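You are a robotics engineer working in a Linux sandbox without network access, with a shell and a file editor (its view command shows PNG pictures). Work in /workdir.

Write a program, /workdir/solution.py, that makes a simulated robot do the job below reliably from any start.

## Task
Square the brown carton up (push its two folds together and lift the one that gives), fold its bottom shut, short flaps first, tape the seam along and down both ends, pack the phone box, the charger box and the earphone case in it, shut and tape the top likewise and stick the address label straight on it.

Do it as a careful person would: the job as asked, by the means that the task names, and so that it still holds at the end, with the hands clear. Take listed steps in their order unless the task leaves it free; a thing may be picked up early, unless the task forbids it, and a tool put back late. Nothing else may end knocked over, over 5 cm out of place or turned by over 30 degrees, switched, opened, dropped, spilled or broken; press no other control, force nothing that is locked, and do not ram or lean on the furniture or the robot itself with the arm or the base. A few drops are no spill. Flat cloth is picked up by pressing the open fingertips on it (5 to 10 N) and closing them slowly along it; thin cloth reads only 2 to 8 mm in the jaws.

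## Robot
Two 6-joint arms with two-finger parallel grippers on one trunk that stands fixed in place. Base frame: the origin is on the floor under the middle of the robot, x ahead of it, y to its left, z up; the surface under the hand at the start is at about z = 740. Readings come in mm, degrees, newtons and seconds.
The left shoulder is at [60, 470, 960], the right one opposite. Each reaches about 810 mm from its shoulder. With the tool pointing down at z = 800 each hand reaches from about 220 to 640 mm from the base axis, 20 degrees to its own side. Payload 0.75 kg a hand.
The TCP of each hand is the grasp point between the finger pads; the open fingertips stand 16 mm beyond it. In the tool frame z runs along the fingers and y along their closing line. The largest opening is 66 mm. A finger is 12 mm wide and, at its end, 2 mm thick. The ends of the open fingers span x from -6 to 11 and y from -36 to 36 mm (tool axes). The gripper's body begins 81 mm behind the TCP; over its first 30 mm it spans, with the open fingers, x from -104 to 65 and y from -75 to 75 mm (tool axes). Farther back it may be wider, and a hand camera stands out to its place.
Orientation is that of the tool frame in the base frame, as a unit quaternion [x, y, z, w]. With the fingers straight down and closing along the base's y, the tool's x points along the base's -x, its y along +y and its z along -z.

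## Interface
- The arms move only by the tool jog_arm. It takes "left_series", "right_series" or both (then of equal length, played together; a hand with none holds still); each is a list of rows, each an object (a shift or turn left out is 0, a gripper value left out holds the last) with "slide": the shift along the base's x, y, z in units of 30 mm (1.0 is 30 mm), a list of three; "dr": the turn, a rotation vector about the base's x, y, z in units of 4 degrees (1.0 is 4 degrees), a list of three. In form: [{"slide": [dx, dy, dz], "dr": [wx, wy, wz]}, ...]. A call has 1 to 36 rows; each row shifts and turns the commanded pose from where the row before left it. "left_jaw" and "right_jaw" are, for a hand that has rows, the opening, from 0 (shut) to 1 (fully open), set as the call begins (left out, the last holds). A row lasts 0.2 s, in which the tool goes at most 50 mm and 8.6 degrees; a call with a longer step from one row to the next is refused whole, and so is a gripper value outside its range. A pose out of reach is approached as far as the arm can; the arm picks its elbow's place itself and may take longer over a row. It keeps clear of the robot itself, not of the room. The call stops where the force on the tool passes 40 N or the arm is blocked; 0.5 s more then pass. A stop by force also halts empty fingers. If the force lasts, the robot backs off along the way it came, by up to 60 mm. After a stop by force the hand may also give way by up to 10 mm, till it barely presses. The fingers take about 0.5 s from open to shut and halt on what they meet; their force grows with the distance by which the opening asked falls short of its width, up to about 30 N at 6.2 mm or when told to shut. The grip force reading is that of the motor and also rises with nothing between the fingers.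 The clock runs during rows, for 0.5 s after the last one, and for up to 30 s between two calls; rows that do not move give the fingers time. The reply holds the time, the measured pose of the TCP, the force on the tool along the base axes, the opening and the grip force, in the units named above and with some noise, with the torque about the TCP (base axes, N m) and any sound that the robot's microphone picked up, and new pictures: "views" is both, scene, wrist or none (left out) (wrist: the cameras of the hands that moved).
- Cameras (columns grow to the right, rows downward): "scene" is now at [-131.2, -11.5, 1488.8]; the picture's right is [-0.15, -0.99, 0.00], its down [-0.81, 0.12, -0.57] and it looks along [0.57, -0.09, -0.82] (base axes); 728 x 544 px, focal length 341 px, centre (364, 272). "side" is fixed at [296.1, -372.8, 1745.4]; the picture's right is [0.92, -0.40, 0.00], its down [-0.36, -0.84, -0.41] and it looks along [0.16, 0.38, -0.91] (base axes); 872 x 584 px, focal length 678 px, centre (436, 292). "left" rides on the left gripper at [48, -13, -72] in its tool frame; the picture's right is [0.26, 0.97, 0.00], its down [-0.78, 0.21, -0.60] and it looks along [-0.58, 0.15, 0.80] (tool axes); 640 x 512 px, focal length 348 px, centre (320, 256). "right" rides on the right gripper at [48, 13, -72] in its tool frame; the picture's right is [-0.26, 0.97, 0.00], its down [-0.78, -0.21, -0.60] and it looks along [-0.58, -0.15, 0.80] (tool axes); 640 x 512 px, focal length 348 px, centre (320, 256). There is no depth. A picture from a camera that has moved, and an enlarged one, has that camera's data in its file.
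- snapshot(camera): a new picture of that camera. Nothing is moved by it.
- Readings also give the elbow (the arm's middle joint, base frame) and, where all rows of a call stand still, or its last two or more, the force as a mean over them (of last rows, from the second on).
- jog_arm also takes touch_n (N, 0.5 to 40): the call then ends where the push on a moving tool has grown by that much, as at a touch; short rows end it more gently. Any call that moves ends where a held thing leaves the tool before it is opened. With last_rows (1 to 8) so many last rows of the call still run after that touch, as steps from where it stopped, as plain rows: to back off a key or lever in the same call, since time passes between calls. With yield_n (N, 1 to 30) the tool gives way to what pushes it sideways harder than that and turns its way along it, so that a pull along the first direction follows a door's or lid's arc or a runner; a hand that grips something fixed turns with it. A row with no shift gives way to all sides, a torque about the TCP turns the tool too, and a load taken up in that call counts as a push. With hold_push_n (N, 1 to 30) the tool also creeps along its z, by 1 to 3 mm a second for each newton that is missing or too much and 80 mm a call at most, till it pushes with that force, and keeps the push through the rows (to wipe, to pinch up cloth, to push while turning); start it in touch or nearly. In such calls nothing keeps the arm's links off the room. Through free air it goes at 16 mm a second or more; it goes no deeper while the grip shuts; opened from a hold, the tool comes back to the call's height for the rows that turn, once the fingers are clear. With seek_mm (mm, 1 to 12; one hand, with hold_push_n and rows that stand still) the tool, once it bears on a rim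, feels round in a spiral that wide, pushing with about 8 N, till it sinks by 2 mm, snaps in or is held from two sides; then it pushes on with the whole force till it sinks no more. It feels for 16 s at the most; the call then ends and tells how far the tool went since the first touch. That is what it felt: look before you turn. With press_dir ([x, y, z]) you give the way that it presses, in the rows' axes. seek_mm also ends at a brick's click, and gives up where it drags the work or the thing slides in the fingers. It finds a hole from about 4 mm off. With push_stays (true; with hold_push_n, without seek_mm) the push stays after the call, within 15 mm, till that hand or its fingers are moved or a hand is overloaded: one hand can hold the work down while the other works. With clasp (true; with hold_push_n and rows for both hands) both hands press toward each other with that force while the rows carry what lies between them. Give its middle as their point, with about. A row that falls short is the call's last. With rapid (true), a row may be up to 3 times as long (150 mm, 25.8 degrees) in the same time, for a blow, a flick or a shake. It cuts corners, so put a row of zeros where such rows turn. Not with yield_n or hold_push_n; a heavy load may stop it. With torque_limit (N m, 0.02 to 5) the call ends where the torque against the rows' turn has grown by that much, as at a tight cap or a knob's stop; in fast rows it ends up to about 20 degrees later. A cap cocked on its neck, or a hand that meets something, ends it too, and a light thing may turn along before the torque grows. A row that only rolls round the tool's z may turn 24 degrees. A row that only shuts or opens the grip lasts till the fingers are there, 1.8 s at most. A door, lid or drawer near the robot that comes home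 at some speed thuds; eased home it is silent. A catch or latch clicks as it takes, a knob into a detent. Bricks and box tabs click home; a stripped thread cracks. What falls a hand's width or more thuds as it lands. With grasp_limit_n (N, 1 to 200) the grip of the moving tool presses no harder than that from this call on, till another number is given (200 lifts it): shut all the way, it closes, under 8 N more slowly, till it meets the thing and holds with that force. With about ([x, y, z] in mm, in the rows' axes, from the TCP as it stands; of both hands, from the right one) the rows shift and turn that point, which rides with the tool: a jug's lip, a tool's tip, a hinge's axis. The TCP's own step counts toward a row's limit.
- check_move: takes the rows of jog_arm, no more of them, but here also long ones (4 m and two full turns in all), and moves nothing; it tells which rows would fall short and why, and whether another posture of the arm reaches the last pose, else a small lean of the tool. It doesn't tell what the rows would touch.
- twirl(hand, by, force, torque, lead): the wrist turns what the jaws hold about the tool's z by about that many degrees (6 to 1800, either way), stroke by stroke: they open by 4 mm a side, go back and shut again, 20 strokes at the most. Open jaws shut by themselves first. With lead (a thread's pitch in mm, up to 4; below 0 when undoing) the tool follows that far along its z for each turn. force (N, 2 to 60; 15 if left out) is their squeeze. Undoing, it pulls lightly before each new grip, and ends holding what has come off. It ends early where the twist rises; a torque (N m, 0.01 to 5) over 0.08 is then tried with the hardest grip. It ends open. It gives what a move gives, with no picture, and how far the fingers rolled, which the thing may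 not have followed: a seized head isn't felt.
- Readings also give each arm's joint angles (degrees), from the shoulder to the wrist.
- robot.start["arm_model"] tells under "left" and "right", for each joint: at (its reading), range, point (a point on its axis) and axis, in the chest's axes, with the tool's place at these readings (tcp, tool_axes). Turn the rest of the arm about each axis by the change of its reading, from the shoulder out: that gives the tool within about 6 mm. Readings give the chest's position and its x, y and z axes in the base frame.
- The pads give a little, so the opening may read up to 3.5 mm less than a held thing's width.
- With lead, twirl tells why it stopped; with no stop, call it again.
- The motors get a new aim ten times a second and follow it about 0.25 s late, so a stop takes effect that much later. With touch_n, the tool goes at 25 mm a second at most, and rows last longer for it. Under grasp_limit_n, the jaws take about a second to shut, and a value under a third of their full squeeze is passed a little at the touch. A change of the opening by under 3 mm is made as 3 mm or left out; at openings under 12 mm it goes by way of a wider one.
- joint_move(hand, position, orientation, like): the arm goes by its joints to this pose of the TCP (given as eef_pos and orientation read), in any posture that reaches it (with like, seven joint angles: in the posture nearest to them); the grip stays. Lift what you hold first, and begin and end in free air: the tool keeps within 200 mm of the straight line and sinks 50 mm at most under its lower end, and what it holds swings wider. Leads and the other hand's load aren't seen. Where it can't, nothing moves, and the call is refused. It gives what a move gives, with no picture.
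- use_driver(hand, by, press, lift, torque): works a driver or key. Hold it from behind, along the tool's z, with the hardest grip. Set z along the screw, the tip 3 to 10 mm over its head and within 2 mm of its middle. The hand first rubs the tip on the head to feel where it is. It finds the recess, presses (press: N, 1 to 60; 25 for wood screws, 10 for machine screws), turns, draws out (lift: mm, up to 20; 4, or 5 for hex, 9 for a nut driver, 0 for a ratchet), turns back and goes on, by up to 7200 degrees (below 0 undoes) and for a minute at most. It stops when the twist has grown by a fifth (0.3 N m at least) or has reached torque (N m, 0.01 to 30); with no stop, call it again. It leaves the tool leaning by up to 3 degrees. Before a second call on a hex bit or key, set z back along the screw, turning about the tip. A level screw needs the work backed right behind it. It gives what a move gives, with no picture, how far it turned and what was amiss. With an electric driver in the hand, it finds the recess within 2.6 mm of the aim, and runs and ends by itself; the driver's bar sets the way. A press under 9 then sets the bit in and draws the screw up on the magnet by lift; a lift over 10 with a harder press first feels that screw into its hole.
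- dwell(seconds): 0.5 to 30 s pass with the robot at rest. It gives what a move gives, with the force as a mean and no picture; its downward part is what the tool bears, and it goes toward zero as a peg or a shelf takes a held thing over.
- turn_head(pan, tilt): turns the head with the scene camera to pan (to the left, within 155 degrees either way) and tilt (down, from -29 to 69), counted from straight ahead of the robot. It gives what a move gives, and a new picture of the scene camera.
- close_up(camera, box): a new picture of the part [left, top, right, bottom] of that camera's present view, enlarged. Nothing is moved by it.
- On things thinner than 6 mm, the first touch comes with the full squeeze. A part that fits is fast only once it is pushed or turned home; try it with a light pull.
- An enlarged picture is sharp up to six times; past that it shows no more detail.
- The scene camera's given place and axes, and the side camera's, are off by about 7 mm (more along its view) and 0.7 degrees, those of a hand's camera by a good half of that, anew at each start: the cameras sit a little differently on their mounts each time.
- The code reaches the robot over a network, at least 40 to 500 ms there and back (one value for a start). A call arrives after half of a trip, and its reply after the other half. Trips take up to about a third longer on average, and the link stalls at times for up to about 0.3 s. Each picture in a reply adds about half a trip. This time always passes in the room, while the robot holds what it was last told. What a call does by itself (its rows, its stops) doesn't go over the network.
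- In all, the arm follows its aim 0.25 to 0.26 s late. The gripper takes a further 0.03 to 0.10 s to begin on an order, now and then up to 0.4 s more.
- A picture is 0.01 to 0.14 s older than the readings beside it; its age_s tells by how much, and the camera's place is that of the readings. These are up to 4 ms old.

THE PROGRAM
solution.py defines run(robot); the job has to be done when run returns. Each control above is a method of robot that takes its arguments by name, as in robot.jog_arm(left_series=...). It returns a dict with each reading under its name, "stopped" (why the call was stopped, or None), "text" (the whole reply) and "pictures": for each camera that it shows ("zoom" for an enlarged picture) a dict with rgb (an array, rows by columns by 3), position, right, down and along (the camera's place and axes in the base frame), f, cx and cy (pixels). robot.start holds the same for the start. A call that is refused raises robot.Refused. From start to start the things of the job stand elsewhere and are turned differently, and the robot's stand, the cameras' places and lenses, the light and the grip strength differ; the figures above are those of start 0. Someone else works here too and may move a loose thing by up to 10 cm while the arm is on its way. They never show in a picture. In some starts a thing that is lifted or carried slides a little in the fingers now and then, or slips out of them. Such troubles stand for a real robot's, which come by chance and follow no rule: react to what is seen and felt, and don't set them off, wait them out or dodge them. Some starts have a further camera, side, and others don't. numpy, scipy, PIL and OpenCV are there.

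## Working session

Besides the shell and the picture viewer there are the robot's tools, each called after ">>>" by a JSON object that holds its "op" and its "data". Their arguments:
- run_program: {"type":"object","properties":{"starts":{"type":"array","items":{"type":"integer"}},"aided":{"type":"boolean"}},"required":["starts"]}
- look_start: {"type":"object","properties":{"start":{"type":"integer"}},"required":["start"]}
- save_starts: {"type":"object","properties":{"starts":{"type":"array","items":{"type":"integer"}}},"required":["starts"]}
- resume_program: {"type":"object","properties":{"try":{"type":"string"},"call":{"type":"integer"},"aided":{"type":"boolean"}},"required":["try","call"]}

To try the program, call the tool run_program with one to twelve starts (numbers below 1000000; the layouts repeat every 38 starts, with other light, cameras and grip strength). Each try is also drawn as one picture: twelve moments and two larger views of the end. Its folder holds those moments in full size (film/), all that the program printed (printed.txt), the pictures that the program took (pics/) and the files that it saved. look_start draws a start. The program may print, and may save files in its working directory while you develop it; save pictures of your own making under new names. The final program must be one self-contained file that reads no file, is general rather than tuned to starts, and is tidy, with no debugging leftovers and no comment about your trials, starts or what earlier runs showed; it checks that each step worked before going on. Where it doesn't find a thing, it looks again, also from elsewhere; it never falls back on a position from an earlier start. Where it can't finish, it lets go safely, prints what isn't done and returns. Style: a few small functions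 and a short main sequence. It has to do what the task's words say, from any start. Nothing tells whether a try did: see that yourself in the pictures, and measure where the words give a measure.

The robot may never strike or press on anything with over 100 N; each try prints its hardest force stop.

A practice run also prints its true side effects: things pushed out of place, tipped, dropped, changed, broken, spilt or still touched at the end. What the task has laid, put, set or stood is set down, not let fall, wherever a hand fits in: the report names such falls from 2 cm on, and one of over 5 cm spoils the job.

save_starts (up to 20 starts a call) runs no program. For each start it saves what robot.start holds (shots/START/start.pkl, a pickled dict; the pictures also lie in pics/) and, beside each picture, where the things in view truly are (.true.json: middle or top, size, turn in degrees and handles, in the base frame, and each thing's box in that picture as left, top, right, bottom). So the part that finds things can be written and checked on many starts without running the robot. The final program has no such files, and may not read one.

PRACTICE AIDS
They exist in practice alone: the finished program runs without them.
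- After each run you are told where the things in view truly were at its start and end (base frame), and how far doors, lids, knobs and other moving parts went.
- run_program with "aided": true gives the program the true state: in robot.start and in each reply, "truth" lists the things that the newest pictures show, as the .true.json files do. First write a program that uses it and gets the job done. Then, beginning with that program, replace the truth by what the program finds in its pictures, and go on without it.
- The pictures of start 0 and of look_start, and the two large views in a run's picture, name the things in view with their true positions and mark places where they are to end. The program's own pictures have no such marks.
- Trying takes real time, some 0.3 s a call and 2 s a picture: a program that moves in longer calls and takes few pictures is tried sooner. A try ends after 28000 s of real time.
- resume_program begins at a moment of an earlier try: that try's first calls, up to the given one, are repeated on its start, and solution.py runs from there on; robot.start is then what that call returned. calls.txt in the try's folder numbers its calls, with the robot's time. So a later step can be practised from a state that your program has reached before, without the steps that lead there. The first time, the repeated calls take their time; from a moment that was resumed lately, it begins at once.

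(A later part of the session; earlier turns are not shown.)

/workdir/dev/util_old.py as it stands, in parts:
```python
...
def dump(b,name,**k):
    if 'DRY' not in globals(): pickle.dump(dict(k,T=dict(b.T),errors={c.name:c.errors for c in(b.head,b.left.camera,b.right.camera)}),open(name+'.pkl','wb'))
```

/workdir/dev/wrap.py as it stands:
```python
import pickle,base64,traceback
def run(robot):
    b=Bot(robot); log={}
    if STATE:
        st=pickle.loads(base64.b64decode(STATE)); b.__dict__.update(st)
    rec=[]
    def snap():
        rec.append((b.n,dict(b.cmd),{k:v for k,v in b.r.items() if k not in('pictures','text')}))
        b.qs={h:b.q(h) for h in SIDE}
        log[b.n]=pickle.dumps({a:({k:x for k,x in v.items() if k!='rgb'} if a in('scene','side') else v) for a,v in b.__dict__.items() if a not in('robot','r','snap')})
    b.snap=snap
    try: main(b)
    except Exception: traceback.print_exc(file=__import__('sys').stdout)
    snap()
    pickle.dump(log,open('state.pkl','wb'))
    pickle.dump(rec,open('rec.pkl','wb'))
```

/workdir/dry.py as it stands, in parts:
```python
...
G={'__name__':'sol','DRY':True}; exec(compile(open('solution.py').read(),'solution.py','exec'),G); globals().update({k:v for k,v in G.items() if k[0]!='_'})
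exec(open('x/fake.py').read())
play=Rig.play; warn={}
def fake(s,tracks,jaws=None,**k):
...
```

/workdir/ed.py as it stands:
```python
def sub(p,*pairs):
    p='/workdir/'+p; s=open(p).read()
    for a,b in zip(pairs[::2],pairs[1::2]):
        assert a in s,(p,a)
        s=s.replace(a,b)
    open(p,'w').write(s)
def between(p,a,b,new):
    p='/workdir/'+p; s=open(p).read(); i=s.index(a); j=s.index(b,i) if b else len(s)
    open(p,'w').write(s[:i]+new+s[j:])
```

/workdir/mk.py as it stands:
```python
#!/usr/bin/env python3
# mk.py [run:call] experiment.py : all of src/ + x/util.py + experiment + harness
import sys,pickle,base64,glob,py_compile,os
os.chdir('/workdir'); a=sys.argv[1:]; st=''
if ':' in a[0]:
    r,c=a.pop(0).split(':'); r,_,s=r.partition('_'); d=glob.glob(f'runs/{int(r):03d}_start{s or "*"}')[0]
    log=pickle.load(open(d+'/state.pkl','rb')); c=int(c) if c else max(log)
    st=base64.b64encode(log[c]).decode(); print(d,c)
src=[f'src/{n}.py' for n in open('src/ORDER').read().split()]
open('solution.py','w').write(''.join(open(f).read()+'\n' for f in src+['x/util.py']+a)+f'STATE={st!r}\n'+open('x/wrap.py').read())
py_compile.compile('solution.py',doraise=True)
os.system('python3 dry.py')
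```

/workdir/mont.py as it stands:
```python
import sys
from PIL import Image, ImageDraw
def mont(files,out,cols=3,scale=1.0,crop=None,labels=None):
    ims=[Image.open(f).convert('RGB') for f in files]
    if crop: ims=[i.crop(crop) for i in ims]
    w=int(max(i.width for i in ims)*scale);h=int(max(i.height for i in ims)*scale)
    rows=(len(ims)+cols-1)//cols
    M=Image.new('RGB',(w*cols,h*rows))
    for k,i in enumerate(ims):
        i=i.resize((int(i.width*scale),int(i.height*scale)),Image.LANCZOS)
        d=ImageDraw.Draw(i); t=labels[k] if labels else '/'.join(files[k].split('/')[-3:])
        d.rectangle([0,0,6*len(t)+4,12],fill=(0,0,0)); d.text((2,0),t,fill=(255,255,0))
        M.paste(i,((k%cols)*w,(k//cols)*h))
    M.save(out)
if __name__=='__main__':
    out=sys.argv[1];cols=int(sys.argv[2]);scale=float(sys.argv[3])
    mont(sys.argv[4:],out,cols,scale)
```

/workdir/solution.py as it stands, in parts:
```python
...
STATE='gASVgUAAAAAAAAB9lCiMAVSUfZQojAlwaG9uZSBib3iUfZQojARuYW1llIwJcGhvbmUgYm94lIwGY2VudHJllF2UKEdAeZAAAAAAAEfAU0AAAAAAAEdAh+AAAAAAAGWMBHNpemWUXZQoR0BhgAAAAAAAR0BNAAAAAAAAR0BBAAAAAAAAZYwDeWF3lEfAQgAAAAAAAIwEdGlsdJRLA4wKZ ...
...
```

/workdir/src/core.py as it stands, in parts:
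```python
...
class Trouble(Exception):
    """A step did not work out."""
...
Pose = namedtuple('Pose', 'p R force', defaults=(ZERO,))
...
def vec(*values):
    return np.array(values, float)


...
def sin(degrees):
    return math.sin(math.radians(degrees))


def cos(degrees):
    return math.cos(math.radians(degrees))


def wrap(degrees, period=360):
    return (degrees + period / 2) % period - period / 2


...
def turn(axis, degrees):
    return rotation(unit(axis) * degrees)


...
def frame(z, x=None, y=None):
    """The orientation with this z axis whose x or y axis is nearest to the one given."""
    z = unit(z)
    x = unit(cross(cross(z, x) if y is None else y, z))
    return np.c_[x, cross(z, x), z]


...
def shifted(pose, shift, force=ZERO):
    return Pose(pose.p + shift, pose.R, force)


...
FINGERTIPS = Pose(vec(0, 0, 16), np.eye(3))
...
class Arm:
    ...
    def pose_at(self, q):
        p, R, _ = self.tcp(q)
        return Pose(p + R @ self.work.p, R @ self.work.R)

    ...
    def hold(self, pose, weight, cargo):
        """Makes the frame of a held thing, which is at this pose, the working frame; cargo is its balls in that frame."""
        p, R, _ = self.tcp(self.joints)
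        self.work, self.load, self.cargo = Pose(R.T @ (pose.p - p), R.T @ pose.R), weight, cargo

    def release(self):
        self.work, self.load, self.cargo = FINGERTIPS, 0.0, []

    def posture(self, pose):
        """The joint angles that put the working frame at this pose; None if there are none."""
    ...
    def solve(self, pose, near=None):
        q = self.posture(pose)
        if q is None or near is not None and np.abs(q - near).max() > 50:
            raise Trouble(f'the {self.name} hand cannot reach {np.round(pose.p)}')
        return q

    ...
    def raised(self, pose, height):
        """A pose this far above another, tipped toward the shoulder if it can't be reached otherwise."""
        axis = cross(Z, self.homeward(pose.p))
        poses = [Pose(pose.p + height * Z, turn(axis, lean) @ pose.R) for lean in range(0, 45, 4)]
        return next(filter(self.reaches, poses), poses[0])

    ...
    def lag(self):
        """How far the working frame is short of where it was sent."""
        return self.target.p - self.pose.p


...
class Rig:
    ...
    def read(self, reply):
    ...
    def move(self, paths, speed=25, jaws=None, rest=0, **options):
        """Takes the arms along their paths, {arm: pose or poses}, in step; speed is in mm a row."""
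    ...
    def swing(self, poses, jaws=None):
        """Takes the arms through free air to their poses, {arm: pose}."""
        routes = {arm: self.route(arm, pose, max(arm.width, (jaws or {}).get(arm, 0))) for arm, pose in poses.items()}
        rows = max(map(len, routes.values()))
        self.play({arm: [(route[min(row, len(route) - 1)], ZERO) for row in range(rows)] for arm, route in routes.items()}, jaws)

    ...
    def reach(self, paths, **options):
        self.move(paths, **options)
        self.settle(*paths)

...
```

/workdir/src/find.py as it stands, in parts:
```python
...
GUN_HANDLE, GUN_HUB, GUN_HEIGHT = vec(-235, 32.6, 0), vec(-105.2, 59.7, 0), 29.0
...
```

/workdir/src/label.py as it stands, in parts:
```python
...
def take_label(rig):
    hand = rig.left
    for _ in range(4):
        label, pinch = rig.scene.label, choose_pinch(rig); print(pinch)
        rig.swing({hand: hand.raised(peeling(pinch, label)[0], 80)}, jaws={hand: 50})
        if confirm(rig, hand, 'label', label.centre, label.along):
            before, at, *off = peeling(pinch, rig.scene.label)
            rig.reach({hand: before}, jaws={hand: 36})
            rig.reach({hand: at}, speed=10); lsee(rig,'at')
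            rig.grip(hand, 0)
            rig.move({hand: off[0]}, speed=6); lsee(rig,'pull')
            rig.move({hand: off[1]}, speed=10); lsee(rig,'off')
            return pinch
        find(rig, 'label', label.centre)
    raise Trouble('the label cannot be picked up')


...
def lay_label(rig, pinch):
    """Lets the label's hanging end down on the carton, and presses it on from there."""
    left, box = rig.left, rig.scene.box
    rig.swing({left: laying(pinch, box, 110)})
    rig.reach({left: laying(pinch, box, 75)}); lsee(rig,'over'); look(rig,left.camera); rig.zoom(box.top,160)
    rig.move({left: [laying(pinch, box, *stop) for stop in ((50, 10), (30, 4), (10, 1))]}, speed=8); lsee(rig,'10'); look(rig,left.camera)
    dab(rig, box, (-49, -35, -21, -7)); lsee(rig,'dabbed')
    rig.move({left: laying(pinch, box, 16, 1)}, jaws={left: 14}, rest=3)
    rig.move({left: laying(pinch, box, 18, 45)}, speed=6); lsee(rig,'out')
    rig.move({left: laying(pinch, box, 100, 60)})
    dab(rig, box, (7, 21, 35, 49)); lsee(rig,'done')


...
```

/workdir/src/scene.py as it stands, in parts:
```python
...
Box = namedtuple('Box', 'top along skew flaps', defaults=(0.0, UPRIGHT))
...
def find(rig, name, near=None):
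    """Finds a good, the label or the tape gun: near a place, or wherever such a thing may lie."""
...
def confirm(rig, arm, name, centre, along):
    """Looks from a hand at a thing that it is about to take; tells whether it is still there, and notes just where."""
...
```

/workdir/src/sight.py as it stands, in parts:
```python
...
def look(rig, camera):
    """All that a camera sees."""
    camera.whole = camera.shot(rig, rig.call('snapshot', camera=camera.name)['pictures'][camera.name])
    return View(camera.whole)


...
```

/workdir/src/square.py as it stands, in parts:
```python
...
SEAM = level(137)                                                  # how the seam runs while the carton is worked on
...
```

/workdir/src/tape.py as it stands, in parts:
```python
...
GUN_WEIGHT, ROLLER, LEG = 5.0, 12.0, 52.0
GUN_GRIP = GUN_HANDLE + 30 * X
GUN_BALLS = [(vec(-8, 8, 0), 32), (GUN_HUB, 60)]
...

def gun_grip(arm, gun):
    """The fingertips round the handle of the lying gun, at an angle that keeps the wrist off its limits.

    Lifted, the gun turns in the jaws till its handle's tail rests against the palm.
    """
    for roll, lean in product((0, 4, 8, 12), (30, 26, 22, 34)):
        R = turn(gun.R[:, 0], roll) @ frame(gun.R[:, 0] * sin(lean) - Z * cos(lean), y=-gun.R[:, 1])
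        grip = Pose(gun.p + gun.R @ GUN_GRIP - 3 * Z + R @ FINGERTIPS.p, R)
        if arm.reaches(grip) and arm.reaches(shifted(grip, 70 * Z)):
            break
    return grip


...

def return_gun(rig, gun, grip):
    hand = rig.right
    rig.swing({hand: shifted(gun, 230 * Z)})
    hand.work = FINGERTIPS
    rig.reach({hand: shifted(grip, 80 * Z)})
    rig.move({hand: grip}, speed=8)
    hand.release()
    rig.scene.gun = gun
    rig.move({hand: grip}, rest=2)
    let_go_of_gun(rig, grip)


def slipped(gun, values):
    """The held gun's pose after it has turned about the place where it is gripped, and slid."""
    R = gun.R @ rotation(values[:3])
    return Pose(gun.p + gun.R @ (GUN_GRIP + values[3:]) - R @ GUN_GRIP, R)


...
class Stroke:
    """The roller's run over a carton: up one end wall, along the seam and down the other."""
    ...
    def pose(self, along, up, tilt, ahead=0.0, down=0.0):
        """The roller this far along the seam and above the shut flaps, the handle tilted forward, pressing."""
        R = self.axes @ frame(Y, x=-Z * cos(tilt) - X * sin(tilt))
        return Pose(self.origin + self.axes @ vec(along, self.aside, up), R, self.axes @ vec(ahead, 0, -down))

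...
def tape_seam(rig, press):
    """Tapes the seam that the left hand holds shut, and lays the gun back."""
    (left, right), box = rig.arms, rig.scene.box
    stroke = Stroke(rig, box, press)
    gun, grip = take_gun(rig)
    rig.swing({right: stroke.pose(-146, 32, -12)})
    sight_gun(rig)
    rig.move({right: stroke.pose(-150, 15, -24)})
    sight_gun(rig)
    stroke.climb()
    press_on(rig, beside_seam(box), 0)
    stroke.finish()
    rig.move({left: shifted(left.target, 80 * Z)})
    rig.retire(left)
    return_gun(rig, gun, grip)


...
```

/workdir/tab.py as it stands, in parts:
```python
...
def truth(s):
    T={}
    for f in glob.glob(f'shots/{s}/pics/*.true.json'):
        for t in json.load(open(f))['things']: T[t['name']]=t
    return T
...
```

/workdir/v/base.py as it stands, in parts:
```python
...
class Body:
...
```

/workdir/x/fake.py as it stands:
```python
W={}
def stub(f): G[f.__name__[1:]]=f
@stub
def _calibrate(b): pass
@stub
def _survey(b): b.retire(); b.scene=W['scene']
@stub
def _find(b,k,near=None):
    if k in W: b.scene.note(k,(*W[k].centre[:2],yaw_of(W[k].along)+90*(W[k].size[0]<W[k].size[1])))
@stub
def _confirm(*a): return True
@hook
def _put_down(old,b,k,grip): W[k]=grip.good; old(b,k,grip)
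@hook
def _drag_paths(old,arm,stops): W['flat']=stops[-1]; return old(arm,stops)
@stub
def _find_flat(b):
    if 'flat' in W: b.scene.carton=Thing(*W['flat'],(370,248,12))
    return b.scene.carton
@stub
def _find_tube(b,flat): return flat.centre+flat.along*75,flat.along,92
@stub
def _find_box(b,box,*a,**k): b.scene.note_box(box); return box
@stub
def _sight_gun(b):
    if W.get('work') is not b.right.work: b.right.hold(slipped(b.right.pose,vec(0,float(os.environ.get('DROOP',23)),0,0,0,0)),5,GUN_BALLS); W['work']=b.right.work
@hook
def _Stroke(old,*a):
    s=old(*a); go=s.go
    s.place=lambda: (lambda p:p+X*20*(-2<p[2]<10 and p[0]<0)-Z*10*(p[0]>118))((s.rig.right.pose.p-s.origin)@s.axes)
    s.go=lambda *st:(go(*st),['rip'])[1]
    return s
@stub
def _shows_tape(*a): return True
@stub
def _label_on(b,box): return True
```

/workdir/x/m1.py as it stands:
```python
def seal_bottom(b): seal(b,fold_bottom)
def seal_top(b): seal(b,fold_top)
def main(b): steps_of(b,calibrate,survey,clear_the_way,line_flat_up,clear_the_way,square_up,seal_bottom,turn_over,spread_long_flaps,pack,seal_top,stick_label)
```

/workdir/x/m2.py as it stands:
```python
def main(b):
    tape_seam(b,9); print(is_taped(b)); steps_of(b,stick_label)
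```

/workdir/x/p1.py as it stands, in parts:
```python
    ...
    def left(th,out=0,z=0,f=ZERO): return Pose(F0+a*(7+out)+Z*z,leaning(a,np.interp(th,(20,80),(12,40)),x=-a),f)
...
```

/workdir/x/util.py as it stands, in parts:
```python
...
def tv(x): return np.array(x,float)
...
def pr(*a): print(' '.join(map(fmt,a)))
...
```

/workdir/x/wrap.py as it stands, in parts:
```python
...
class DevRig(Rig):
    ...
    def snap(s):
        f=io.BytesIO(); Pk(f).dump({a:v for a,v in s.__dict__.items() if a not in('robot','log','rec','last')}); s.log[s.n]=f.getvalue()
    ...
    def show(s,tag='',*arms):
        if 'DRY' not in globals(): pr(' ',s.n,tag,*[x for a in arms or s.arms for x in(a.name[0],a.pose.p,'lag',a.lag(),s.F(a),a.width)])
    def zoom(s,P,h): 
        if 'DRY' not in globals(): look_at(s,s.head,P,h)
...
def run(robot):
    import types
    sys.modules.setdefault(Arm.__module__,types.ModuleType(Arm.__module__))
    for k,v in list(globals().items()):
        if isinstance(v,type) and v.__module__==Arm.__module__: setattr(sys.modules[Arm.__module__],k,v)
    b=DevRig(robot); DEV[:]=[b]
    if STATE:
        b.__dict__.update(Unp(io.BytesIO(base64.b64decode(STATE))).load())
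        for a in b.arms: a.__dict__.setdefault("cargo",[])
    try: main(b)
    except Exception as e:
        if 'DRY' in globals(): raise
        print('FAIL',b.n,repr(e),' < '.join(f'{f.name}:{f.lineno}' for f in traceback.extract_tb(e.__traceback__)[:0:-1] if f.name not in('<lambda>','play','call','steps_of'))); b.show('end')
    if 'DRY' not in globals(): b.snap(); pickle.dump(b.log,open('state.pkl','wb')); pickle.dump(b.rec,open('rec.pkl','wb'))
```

```bash
cd /workdir && python3 - <<'EOF'
from ed import *
between('src/tape.py','def gun_grip(','def slipped(','''def gun_lift(arm, gun):
    """The fingertips' path from round the handle of the lying gun till it is raised on its roller.

    Held out flat, the gun would droop in the jaws; this way it turns in them only till the hand's angle suits the stroke.
    """
    pivot = gun.p + gun.R @ GUN_GRIP - 3 * Z
    for roll, lean in product((0, 4, 8, 12), (30, 26, 22, 34)):
        grip, slip = turn(gun.R[:, 0], roll) @ frame(gun.R[:, 0] * sin(lean) - Z * cos(lean), y=-gun.R[:, 1]), GUN_LEAN - lean
        turns = [(angle, turn(gun.R[:, 1], max(0, angle - slip)) @ grip) for angle in (0, slip, 30, 40, 50)]
        path = [Pose(pivot + R @ FINGERTIPS.p + Z * (195 * sin(angle) + GUN_HEIGHT * (cos(angle) - 1)), R) for angle, R in turns]
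        if all(map(arm.reaches, path)):
            break
    return path


def take_gun(rig):
    """Picks the tape gun up; gives how it lay, and the path along which it was raised."""
    hand = rig.right
    for _ in range(4):
        gun = rig.scene.gun
        rig.swing({hand: hand.raised(shifted(gun_lift(hand, gun)[0], 110 * X), 170)}, jaws={hand: 66})
        if confirm(rig, hand, 'tape gun', gun.p + gun.R @ GUN_HUB, gun.R[:, 0]):
            gun, (grip, *path) = rig.scene.gun, gun_lift(hand, rig.scene.gun)
            rig.swing({hand: shifted(grip, 30 * Z - 80 * grip.R[:, 2])})
            rig.reach({hand: shifted(grip, -50 * grip.R[:, 2])})
            rig.reach({hand: grip}, speed=15)
            rig.grip(hand, 0); rig.show('gripped',hand)
            if abs(hand.width - 21) < 6:
                rig.scene.gun = None
                rig.move({hand: path}, speed=10)
                hand.hold(shifted(slipped(gun, vec(0, 50, 0, 0, 0, 0)), 139 * Z), GUN_WEIGHT, GUN_BALLS)
                rig.move({hand: hand.raised(hand.target, 60)})
                return gun, [grip, *path]
            let_go_of_gun(rig, grip)
        find(rig, 'tape gun', gun.p + gun.R @ GUN_HUB)
    raise Trouble('the tape gun cannot be picked up')


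def let_go_of_gun(rig, grip):
    rig.grip(rig.right, 66)
    rig.move({rig.right: [shifted(grip, -70 * grip.R[:, 2]), shifted(grip, 80 * Z - 110 * grip.R[:, 2])]})


def return_gun(rig, gun, path):
    hand = rig.right
    rig.swing({hand: hand.raised(hand.pose_at(replace_work_solve), 40)})
    hand.release()
    rig.move({hand: path[::-1]}, speed=10, rest=2)
    rig.scene.gun = gun
    let_go_of_gun(rig, path[0])


''')
sub('src/tape.py','hand.raised(hand.pose_at(replace_work_solve), 40)','hand.raised(hand.holding_at(path[-1]), 40)','GUN_GRIP = GUN_HANDLE + 30 * X','GUN_GRIP, GUN_LEAN = GUN_HANDLE + 48 * X, 42',
'gun, grip = take_gun(rig)','gun, path = take_gun(rig)','return_gun(rig, gun, grip)','return_gun(rig, gun, path)')
sub('src/core.py','''    def release(self):''','''    def holding_at(self, pose):
        """The working frame's pose when the fingertips are at this one."""
        return Pose(pose.p + pose.R @ (self.work.p - FINGERTIPS.p), pose.R @ self.work.R)

    def release(self):''')
sub('x/fake.py',"'DROOP',23","'DROOP',0")
EOF
cat > tmp/t3.py <<'EOF'
exec(open('/workdir/v/base.py').read())
sys.path.insert(0,'/workdir'); from tab import truth
b=Body(); h=b.right
for n in range(38):
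    T=truth(n)
    if 'blue tape gun' not in T: continue
    g=T['blue tape gun']; G=turn(Z,g['yaw']); gun=Pose(tv(g['centre'])+G@vec(141.5,-50.5,0),G)
    P=gun_lift(h,gun); Q=np.array([h.posture(p) if h.posture(p) is not None else np.zeros(6) for p in P])
    if not all(map(h.reaches,P)) or abs(P[0].R[2,2]+cos(30))>.001: pr(n,gun.p,g['yaw'],all(map(h.reaches,P)),math.degrees(math.acos(-P[0].R[2,2])),Q[:,2],Q[:,4],Q[:,3],Q[:,5])
EOF
python3 tmp/t3.py; ./mk.py x/m1.py && ./dry.py 19 0;  ./mk.py 118:479 x/m2.py
```

```text
25 [609 -581 769] 5 True 30 [135 135 120 111 102] [17 18 41 57 72] [98 72 12 5 1] [58 85 149 158 162]
28 [639 -514 769] 8 False 36 [132 133 116 106 96] [24 23 45 61 76] [103 92 20 12 8] [60 73 152 162 168]
29 [659 -581 769] 5 True 25 [117 116 107 97 87] [28 36 50 65 80] [48 36 20 12 8] [113 127 146 156 162]
32 [630 -433 769] 17 False 36 [134 134 117 108 98] [25 24 45 60 75] [103 92 20 12 7] [58 71 150 160 166]
35 [669 -617 769] -6 False 36 [124 125 106 95 84] [18 18 46 63 79] [103 89 17 12 9] [71 85 162 170 175]
Pinch(roll=-1, swing=0, slope=20)
dry 25 ok 367 (r spread_long_flaps 101/36/163)
Pinch(roll=1, swing=0, slope=20)
dry 19 ok 355 (l push_short_flaps 44/58/10) (r take_gun 103/19/172) (r return_gun 103/19/172)
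Pinch(roll=1, swing=0, slope=20)
dry 0 ok 369 (r take_gun 103/19/172) (r return_gun 103/19/172) (r spread_long_flaps 101/36/163)
True
Pinch(roll=1, swing=0, slope=20)
dry 25 ok 565 (r take_gun 86/25/165) (r return_gun 86/25/165)
runs/118_start0 479
```

```bash
cd /workdir && python3 - <<'EOF'
from ed import *
between('src/tape.py','def gun_lift(','def take_gun(','''def raised_gun(gun, angle):
    """The gun with its handle raised by angle and swung round, its roller still on the table."""
    R = turn(Z, -0.7 * angle) @ gun.R @ turn(Y, angle)
    return Pose(gun.p + gun.R[:, 0] * -angle + Z * (8 * sin(angle) + GUN_HEIGHT * (cos(angle) - 1)), R)


def gun_lift(arm, gun):
    """The fingertips' path from round the handle of the lying gun till it stands steeply.

    Held out flat, the gun would droop in the jaws; this way it turns in them only till the hand's angle suits the stroke.
    """
    def fingertips(angle, roll, lean):
        p, R, _ = raised_gun(gun, angle)
        hand = R @ turn(X, roll) @ frame(X * sin(lean) - Z * cos(lean), y=-Y)
        return Pose(p + R @ (GUN_GRIP - 3 * Z) + hand @ FINGERTIPS.p, hand)

    for roll, lean in product((0, 4, 8, 12), (30, 26, 22, 34)):
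        path = [fingertips(angle, roll, min(lean + angle, GUN_LEAN)) for angle in range(0, 51, 10)]
        if all(map(arm.reaches, path)):
            break
    return path


''')
sub('src/tape.py','hand.hold(shifted(slipped(gun, vec(0, 50, 0, 0, 0, 0)), 139 * Z), GUN_WEIGHT, GUN_BALLS)','hand.hold(shifted(raised_gun(gun, 50), -hand.lag()), GUN_WEIGHT, GUN_BALLS)')
EOF
python3 tmp/t3.py; ./mk.py x/m1.py && ./dry.py 19 0;  ./mk.py 118:479 x/m2.py
```

```text
16 [624 -470 769] 17 False 36 [133 138 132 0 110 96] [27 20 20 0 54 70] [94 93 34 0 10 12] [60 76 150 0 -164 -155]
25 [609 -581 769] 5 False 36 [134 139 133 0 111 97] [27 19 20 0 53 69] [96 96 34 0 10 12] [59 74 151 0 -163 -155]
27 [611 -433 769] 21 False 36 [135 140 135 0 113 99] [28 20 20 0 53 69] [96 96 36 0 10 12] [57 73 148 0 -164 -156]
28 [639 -514 769] 8 False 36 [132 136 129 118 105 91] [24 15 19 37 54 71] [103 100 25 10 9 12] [60 78 166 -167 -156 -149]
29 [659 -581 769] 5 False 36 [124 129 123 112 98 83] [25 18 23 40 57 74] [88 83 27 11 9 11] [72 91 160 -173 -161 -153]
32 [630 -433 769] 17 False 36 [134 138 131 121 108 94] [25 16 19 36 54 70] [103 101 28 11 9 12] [58 75 162 -169 -158 -151]
35 [669 -617 769] -6 False 36 [124 126 118 106 92 75] [18 9 21 40 59 75] [103 89 13 6 8 12] [71 98 -174 -157 -149 -142]
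dry 25 Trouble('the right hand cannot reach [ 433. -510.  838.]') solve:201 < move:323 < take_gun:1611 < tape_seam:1740 < seal:1784 < seal_bottom:2022 120
dry 19 Trouble('the right hand cannot reach [ 434. -475.  817.]') solve:201 < move:323 < take_gun:1611 < tape_seam:1740 < seal:1784 < seal_bottom:2022 106 (l push_short_flaps 44/58/10)
dry 0 Trouble('the right hand cannot reach [ 434. -475.  817.]') solve:201 < move:323 < take_gun:1611 < tape_seam:1740 < seal:1784 < seal_bottom:2022 119
dry 25 Trouble('the right hand cannot reach [ 489. -440.  838.]') solve:201 < move:323 < take_gun:1611 < tape_seam:1740 484
runs/118_start0 479
```

```bash
cd /workdir && sed -i 's/turn(Z, -0.7 \* angle)/turn(Z, 0.6 * angle)/' src/tape.py && python3 tmp/t3.py; ./mk.py x/m1.py && ./dry.py 19 0;  ./mk.py 118:479 x/m2.py; cat > tmp/t4.py <<'EOF'
exec(open('/workdir/v/base.py').read())
b=Body(); h=b.right
for p,yaw in(((600,-500),0),((660,-580),5),((611,-433),21)):
  h.release(); gun=Pose(vec(*p,769),turn(Z,yaw)); P=gun_lift(h,gun); h.joints=h.solve(P[-1]); h.hold(raised_gun(gun,50),5,GUN_BALLS)
  a=h.solve(h.raised(h.pose,60))
  for z in(912,838):
    e=h.solve(Stroke(b,Box(vec(372,-106,z),SEAM),9).pose(-146,32,-12)); pr(a,e)
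    pr([ (h.pose_at(a+(e-a)*s).R[2,2]*100) for s in np.linspace(0,1,9)], [h.pose_at(a+(e-a)*s).p for s in np.linspace(0,1,5)])
EOF
python3 tmp/t4.py
```

```text
28 [639 -514 769] 8 True 34 [135 134 125 114 102 91] [15 16 28 45 60 73] [137 85 30 12 2 -6] [27 68 117 129 133 133]
29 [659 -581 769] 5 True 22 [121 120 116 105 93 81] [15 23 32 48 63 77] [33 31 28 12 2 -7] [128 121 115 126 129 129]
32 [630 -433 769] 17 True 34 [137 135 126 115 104 93] [17 17 28 44 59 72] [135 86 31 12 2 -6] [26 65 114 127 131 132]
35 [669 -617 769] -6 True 22 [118 119 117 105 92 78] [13 20 28 46 63 79] [13 21 23 9 1 -5] [160 143 133 140 140 139]
Pinch(roll=-1, swing=0, slope=20)
dry 25 ok 366 (r spread_long_flaps 101/36/163)
Pinch(roll=1, swing=0, slope=20)
dry 19 ok 354 (l push_short_flaps 44/58/10)
Pinch(roll=1, swing=0, slope=20)
dry 0 ok 367 (r spread_long_flaps 101/36/163)
True
Pinch(roll=1, swing=0, slope=20)
dry 25 ok 565
runs/118_start0 479
[-10 11 94 0 84 146] [16 6 83 31 53 -28]
[64 75 82 81 72 56 36 16 0] [[550 -500 825] [553 -326 889] [488 -228 937] [445 -205 944] [479 -206 946]]
[-10 11 94 0 84 146] [16 8 95 38 42 -39]
[64 76 83 82 73 56 35 15 0] [[550 -500 825] [544 -315 875] [474 -219 908] [435 -199 894] [479 -206 872]]
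[-17 24 74 -6 86 128] [13 8 81 39 58 -40]
[64 73 79 79 71 57 38 18 0] [[610 -584 825] [590 -390 882] [514 -278 926] [463 -235 938] [479 -206 946]]
[-17 24 74 -6 86 128] [13 10 93 46 48 -51]
[64 74 81 81 73 57 38 17 0] [[610 -584 825] [581 -378 867] [499 -268 896] [453 -229 887] [479 -206 872]]
[-5 14 90 -7 81 126] [13 8 81 39 58 -40]
[64 73 79 78 71 57 38 18 0] [[564 -451 825] [526 -304 878] [463 -233 921] [438 -217 935] [479 -206 946]]
[-5 14 90 -7 81 126] [13 10 93 46 48 -51]
[64 74 80 80 72 57 38 18 0] [[564 -451 825] [514 -294 864] [446 -226 891] [427 -212 883] [479 -206 872]]
```

```bash
cd /workdir && sed -i 's/gun.R\[:, 0\] \* -angle +/gun.R[:, 0] * -1.4 * angle +/; s/range(0, 51, 10)/range(0, 71, 10)/; s/raised_gun(gun, 50)/raised_gun(gun, 70)/' src/tape.py && sed -i 's/raised_gun(gun,50)/raised_gun(gun,70)/' tmp/t4.py && python3 tmp/t3.py;  python3 tmp/t4.py | tail -8;  ./mk.py 118:479 x/m2.py
```

```text
28 [639 -514 769] 8 True 34 [135 134 126 116 106 96 87 81] [15 16 28 44 59 71 82 90] [137 86 31 12 2 -6 -14 -22] [27 67 116 128 132 133 132 131]
29 [659 -581 769] 5 True 22 [121 121 118 108 97 87 78 72] [15 23 32 47 62 74 85 92] [33 31 29 12 2 -7 -15 -23] [128 120 114 125 128 129 128 126]
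32 [630 -433 769] 17 True 34 [137 136 128 118 108 98 90 84] [17 17 28 44 58 70 81 89] [135 87 32 13 2 -7 -14 -22] [26 64 113 126 130 131 131 131]
35 [669 -617 769] -6 True 22 [118 120 118 108 96 85 73 64] [13 19 27 45 62 76 89 99] [13 21 23 10 1 -6 -13 -20] [160 143 132 139 140 139 137 134]
[-9 30 63 -23 102 123] [13 8 81 39 58 -40]
[34 51 65 73 71 61 43 21 0] [[562 -589 817] [537 -399 854] [475 -293 902] [446 -247 926] [479 -206 946]]
[-9 30 63 -23 102 123] [13 10 93 46 48 -51]
[34 52 68 76 74 61 42 20 0] [[562 -589 817] [525 -387 838] [457 -283 873] [434 -239 876] [479 -206 872]]
[5 18 83 -23 94 124] [13 8 81 39 58 -40]
[34 51 65 73 71 61 43 21 0] [[520 -468 817] [473 -319 851] [423 -248 898] [418 -226 923] [479 -206 946]]
[5 18 83 -23 94 124] [13 10 93 46 48 -51]
[34 52 68 76 74 62 42 20 0] [[520 -468 817] [458 -309 836] [402 -240 869] [405 -220 873] [479 -206 872]]
True
Pinch(roll=1, swing=0, slope=20)
dry 25 ok 565
runs/118_start0 479
```

>>> {"op": "resume_program", "data": {"try": "118_start0", "call": 479, "aided": true}}

```text
start 0: the program ran to its end; ended at 1297 s after 126 calls; force stops 0; side effects: none; picture: runs/120_start0/film.png
truly, at the start (base frame, mm): phone box middle [328.0, 123.0, 757.0], turned -90.0 degrees; brown carton inside top [450.0, -99.0, 818.0], turned -128.0 degrees; charger box middle [413.0, 190.0, 757.0], turned -1.0 degrees; earphone case middle [442.0, 81.0, 752.0], turned -47.0 degrees; address label middle [587.0, 176.0, 815.0], turned -54.0 degrees; brown carton back bottom flap middle [323.0, -190.0, 751.0], turned to 0.0 degrees (shut 90.0, open 0.0); brown carton back wall middle [391.0, -243.0, 751.0], turned to 178.0 degrees (shut 90.0, open 0.0); brown carton front bottom flap middle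 [415.0, -72.0, 742.0], turned to 0.0 degrees (shut 90.0, open 0.0); brown carton left bottom flap middle [440.0, -47.0, 748.0], turned to 0.0 degrees (shut 90.0, open 0.0); brown carton left wall middle [505.0, -98.0, 748.0], turned to 2.0 degrees (shut 90.0, open 0.0); brown carton back top flap middle [459.0, -296.0, 751.0], turned to 0.0 degrees (shut 90.0, open 0.0); brown carton front top flap middle [551.0, -178.0, 742.0], turned to 0.0 degrees (shut 90.0, open 0.0); brown carton left top flap middle [570.0, -148.0, 748.0], turned to 0.0 degrees (shut 90.0, open 0.0); yellow test lead middle [325.0, 386.0, 743.0]; label feeder middle [608.0, 192.0, 777.0], turned -54.0 degrees; white test lead middle [430.0, 389.0, 742.0]
truly, at the end (base frame, mm): brown carton middle [321.0, -158.0, 790.0], turned 148.0 degrees; address label middle [340.0, -109.0, 840.0], turned -122.0 degrees; yellow banana plug middle [303.0, 533.0, 746.0], turned 0.0 degrees; yellow banana plug middle [347.0, 533.0, 746.0], turned 0.0 degrees; white usb plug middle [408.0, 531.0, 744.0], turned 0.0 degrees; yellow test lead middle [325.0, 386.0, 743.0]; white usb plug middle [452.0, 531.0, 744.0], turned 0.0 degrees; white test lead middle [430.0, 389.0, 742.0]; blue tape gun middle [543.0, -453.0, 769.0], turned 16.0 degrees
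truly, parts that move: brown carton back bottom flap turns from 90 (shut) to 0 (open) degrees: 0 at the start, 0 to 0 on the way, 0 at the end; brown carton back wall turns from 90 (shut) to 0 (open) degrees: 178 at the start, 92.5 to 178 on the way, 92.6 at the end; brown carton front bottom flap turns from 90 (shut) to 0 (open) degrees: 0 at the start, 0 to 0 on the way, 0 at the end; brown carton left bottom flap turns from 90 (shut) to 0 (open) degrees: 0 at the start, 0 to 0 on the way, 0 at the end; brown carton left wall turns from 90 (shut) to 0 (open) degrees: 2 at the start, 2 to 87.5 on the way, 87.4 at the end; brown carton back top flap turns from 90 (shut) to 0 (open) degrees: 0 at the start, 0 to 90.4 on the way, 90.3 at the end; brown carton front top flap turns from 90 (shut) to 0 (open) degrees: 0 at the start, 0 to 90.3 on the way, 90.3 at the end; brown carton left top flap turns from 90 (shut) to 0 (open) degrees: 0 at the start, 0 to 90.8 on the way, 90 at the end
 489 gripped r [494 -493 750] lag [2 -1 1] [7 -1 -1] 22
495 gun [-1 7 -6 15 2 2] 22 e [5 -14 2]
498 gun [1 1 8 -6 -4 2] 32 e [5 7 2]
  503 [-125 -52 -46 8] r [-127 3 -51] al -46 lag [0 -1 -1] box [0 0] rip, snap, rip
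  504 [-125 -8 -35 8] r [-126 3 -14] al -32 lag [-9 -1 -3] box [0 0] snap, rip
  505 [-125 -2 -35 8] r [-127 2 -6] al -31 lag [-10 0 -6] box [0 0] 
  506 [-125 1 -35 6] r [-121 3 5] al -33 lag [-14 1 -12] box [0 0] rip
  507 [-125 4 -35 5] r [-95 -6 23] al -38 lag [-27 7 -16] box [0 0] 
  508 [-95 12 -25 1 9] r [-92 14 11] al -25 lag [2 -8 11] box [0 0] 
  509 [-70 12 -11 1 9] r [-58 2 11] al -13 lag [-3 -4 4] box [0 0] rip
  510 [-45 12 1 1 9] r [-32 -1 11] al -2 lag [-4 0 -1] box [0 0] rip
  511 [-15 12 8 1 9] r [-1 4 12] al 4 lag [-3 -2 -2] box [0 0] rip
  518 [15 12 14 1 9] r [24 3 12] al 11 lag [-1 -2 -1] box [0 0] rip
  519 [45 12 23 1 9] r [53 1 12] al 22 lag [-1 5 -1] box [0 0] rip
  520 [72 12 33 1 9] r [75 6 12] al 32 lag [-1 4 0] box [0 0] rip
  521 [95 12 40 1 9] r [98 8 11] al 40 lag [-2 3 1] box [0 0] rip
  522 [101 12 42 1 9] r [104 10 11] al 42 lag [-2 1 2] box [0 0] 
  523 [107 12 42 1 9] r [108 9 12] al 42 lag [-2 -1 2] box [0 0] 
  524 [113 12 42 1 9] r [133 10 -6] al 38 lag [-15 -5 16] box [0 0] 
  525 [128 -18 53] r [136 2 -14] al 51 lag [-2 4 -7] box [0 0] 
  526 [125 -18 53 -8 1] r [124 1 -20] al 50 lag [12 2 -8] box [0 0] rip
  527 [114 -52 53 -8] r [124 1 -63] al 48 lag [8 1 -5] box [-1 1] rip, snap, rip
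  528 [114 -52 46 -8] r [125 2 -57] al 40 lag [9 1 -9] box [-1 1] rip, snap
  529 [119 38 18] r [135 -1 40] al 13 lag [2 5 -6] box [-1 1] 
538 box [363 -102] 146 3 [86 85 101 87] 33 e [-6 0] -2 th 88 [-9 -5 11 -4]
   tape [49 48 49 47 46 46 44 44 43 42 41 42 40 37 36 37 38]
   tape [79 79 76]
   tape [42 45 43]
True
== 545 stick_label 1201s
546 find label [1 -8 -2] 73 1
Pinch(roll=1, swing=-10, slope=20)
548 confirm labe l True [3 -7 -1] 40
  553 at [-53 -348 815] yaw 68 tilt 0 [814 816] lag [0 -1 -1] 36
  555 pull [-39 -313 839] yaw 68 tilt 28 [815 864] lag [2 2 -1] 0
  556 off [-36 -306 916] yaw 68 tilt 33 [888 945] lag [1 2 -2] 0
  561 over [11 28 892] yaw 0 tilt 41 [858 926] lag [1 2 -3] 0
  564 10 [5 25 848] yaw 0 tilt 2 [839 858] lag [2 -2 2] 0
  582 dabbed [3 25 848] yaw -1 tilt 0 [839 857] lag [1 -1 2] 0
  584 out [6 25 840] yaw 0 tilt 0 [839 840] lag [0 2 -3] 14
  601 done [6 25 840] yaw 0 tilt 0 [839 840] lag [1 3 -8] 14
604 box [363 -102] 147 3 [86 91 102 87] 32 e [-7 0] -1 th 87 [-9 0 12 -3]
label [-4 6 0]
```

```bash
cd /workdir; ls runs/120_start0/pics | grep png | tr '\n' ' '; cat z.sh; ./z.sh 3 0.8 '.' 12
```

```text
541_zoom.png 543_right.png 556_zoom.png 557_left.png 559_zoom.png 560_left.png 602_zoom.png 603_zoom.png 605_left.png 608_right.png 610_zoom.png 612_left.png 626_left.png 627_zoom.png 629_left.png 669_zoom.png 670_zoom.png #!/bin/bash
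# z.sh cols scale [regex] [lastN]: montage of the last run's pictures
cd /workdir; d=${RUN:-$(ls -d runs/* | tail -1)}; rm -f tmp/a.png
f=$(ls $d/pics/*.png 2>/dev/null | grep -E "${3:-zoom}" | grep -v /000_ | tail -n ${4:-100})
[ -z "$f" ] && f=$(ls $d/film/*.png | tail -n 3)
python3 mont.py tmp/a.png $1 $2 $f
```

View /workdir/tmp/a.png

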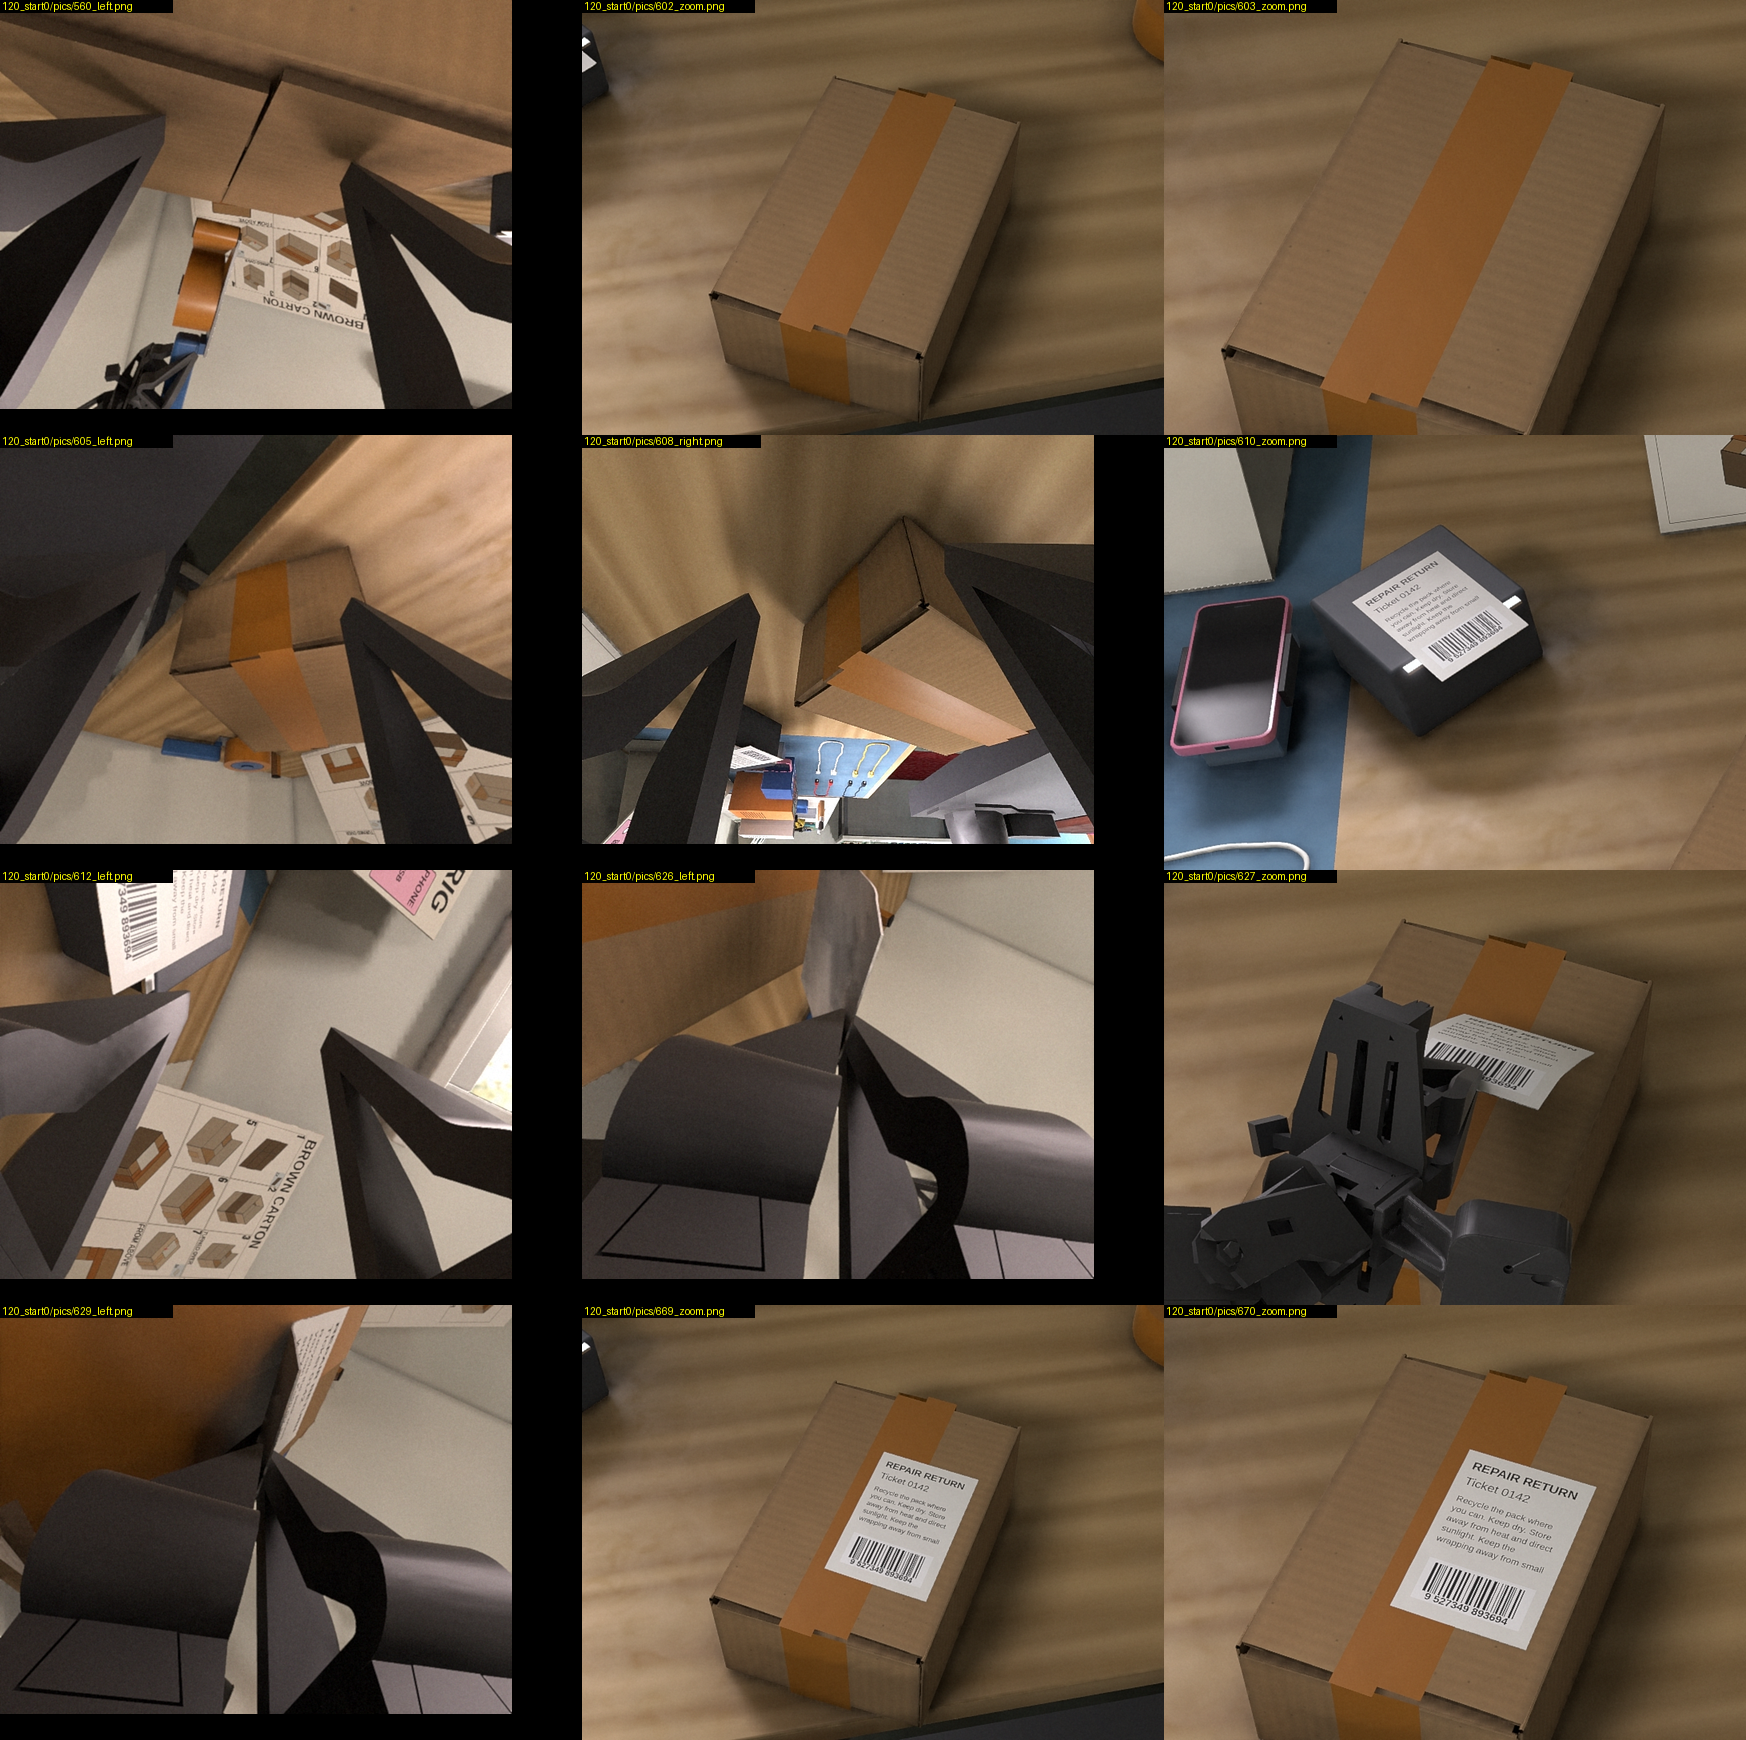

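```bash
cd /workdir && python3 - <<'EOF'
from ed import *
between('x/wrap.py','    try: main(b)','','''    out=sys.stdout
    if 'DRY' not in globals(): sys.stdout=open('log.txt','w',buffering=1)
    try: main(b)
    except Exception as e:
        if 'DRY' in globals(): raise
        print('FAIL',b.n,repr(e)[:120],where(e)); b.show('end')
    sys.stdout=out
    if 'DRY' not in globals():
        b.snap(); pickle.dump(b.log,open('state.pkl','wb')); pickle.dump(b.rec,open('rec.pkl','wb'))
        L=open('log.txt').read().split('\\n'); print('\\n'.join(L[-30:] if STATE else [l for l in L if l.startswith(('FAIL','STOP','RETRY'))]+L[-3:]))
def where(e): return ' < '.join(f'{f.name}:{f.lineno}' for f in traceback.extract_tb(e.__traceback__)[:0:-1] if f.name not in('<lambda>','play','call','steps_of','main'))
''')
sub('src/label.py',"; look(rig,left.camera); rig.zoom(box.top,160)","","; look(rig,left.camera)","","; print(pinch)","; 'DRY' in globals() or print(pinch)")
EOF
./mk.py x/m1.py
```

```text
dry 25 ok 364 (r spread_long_flaps 101/36/163)
```

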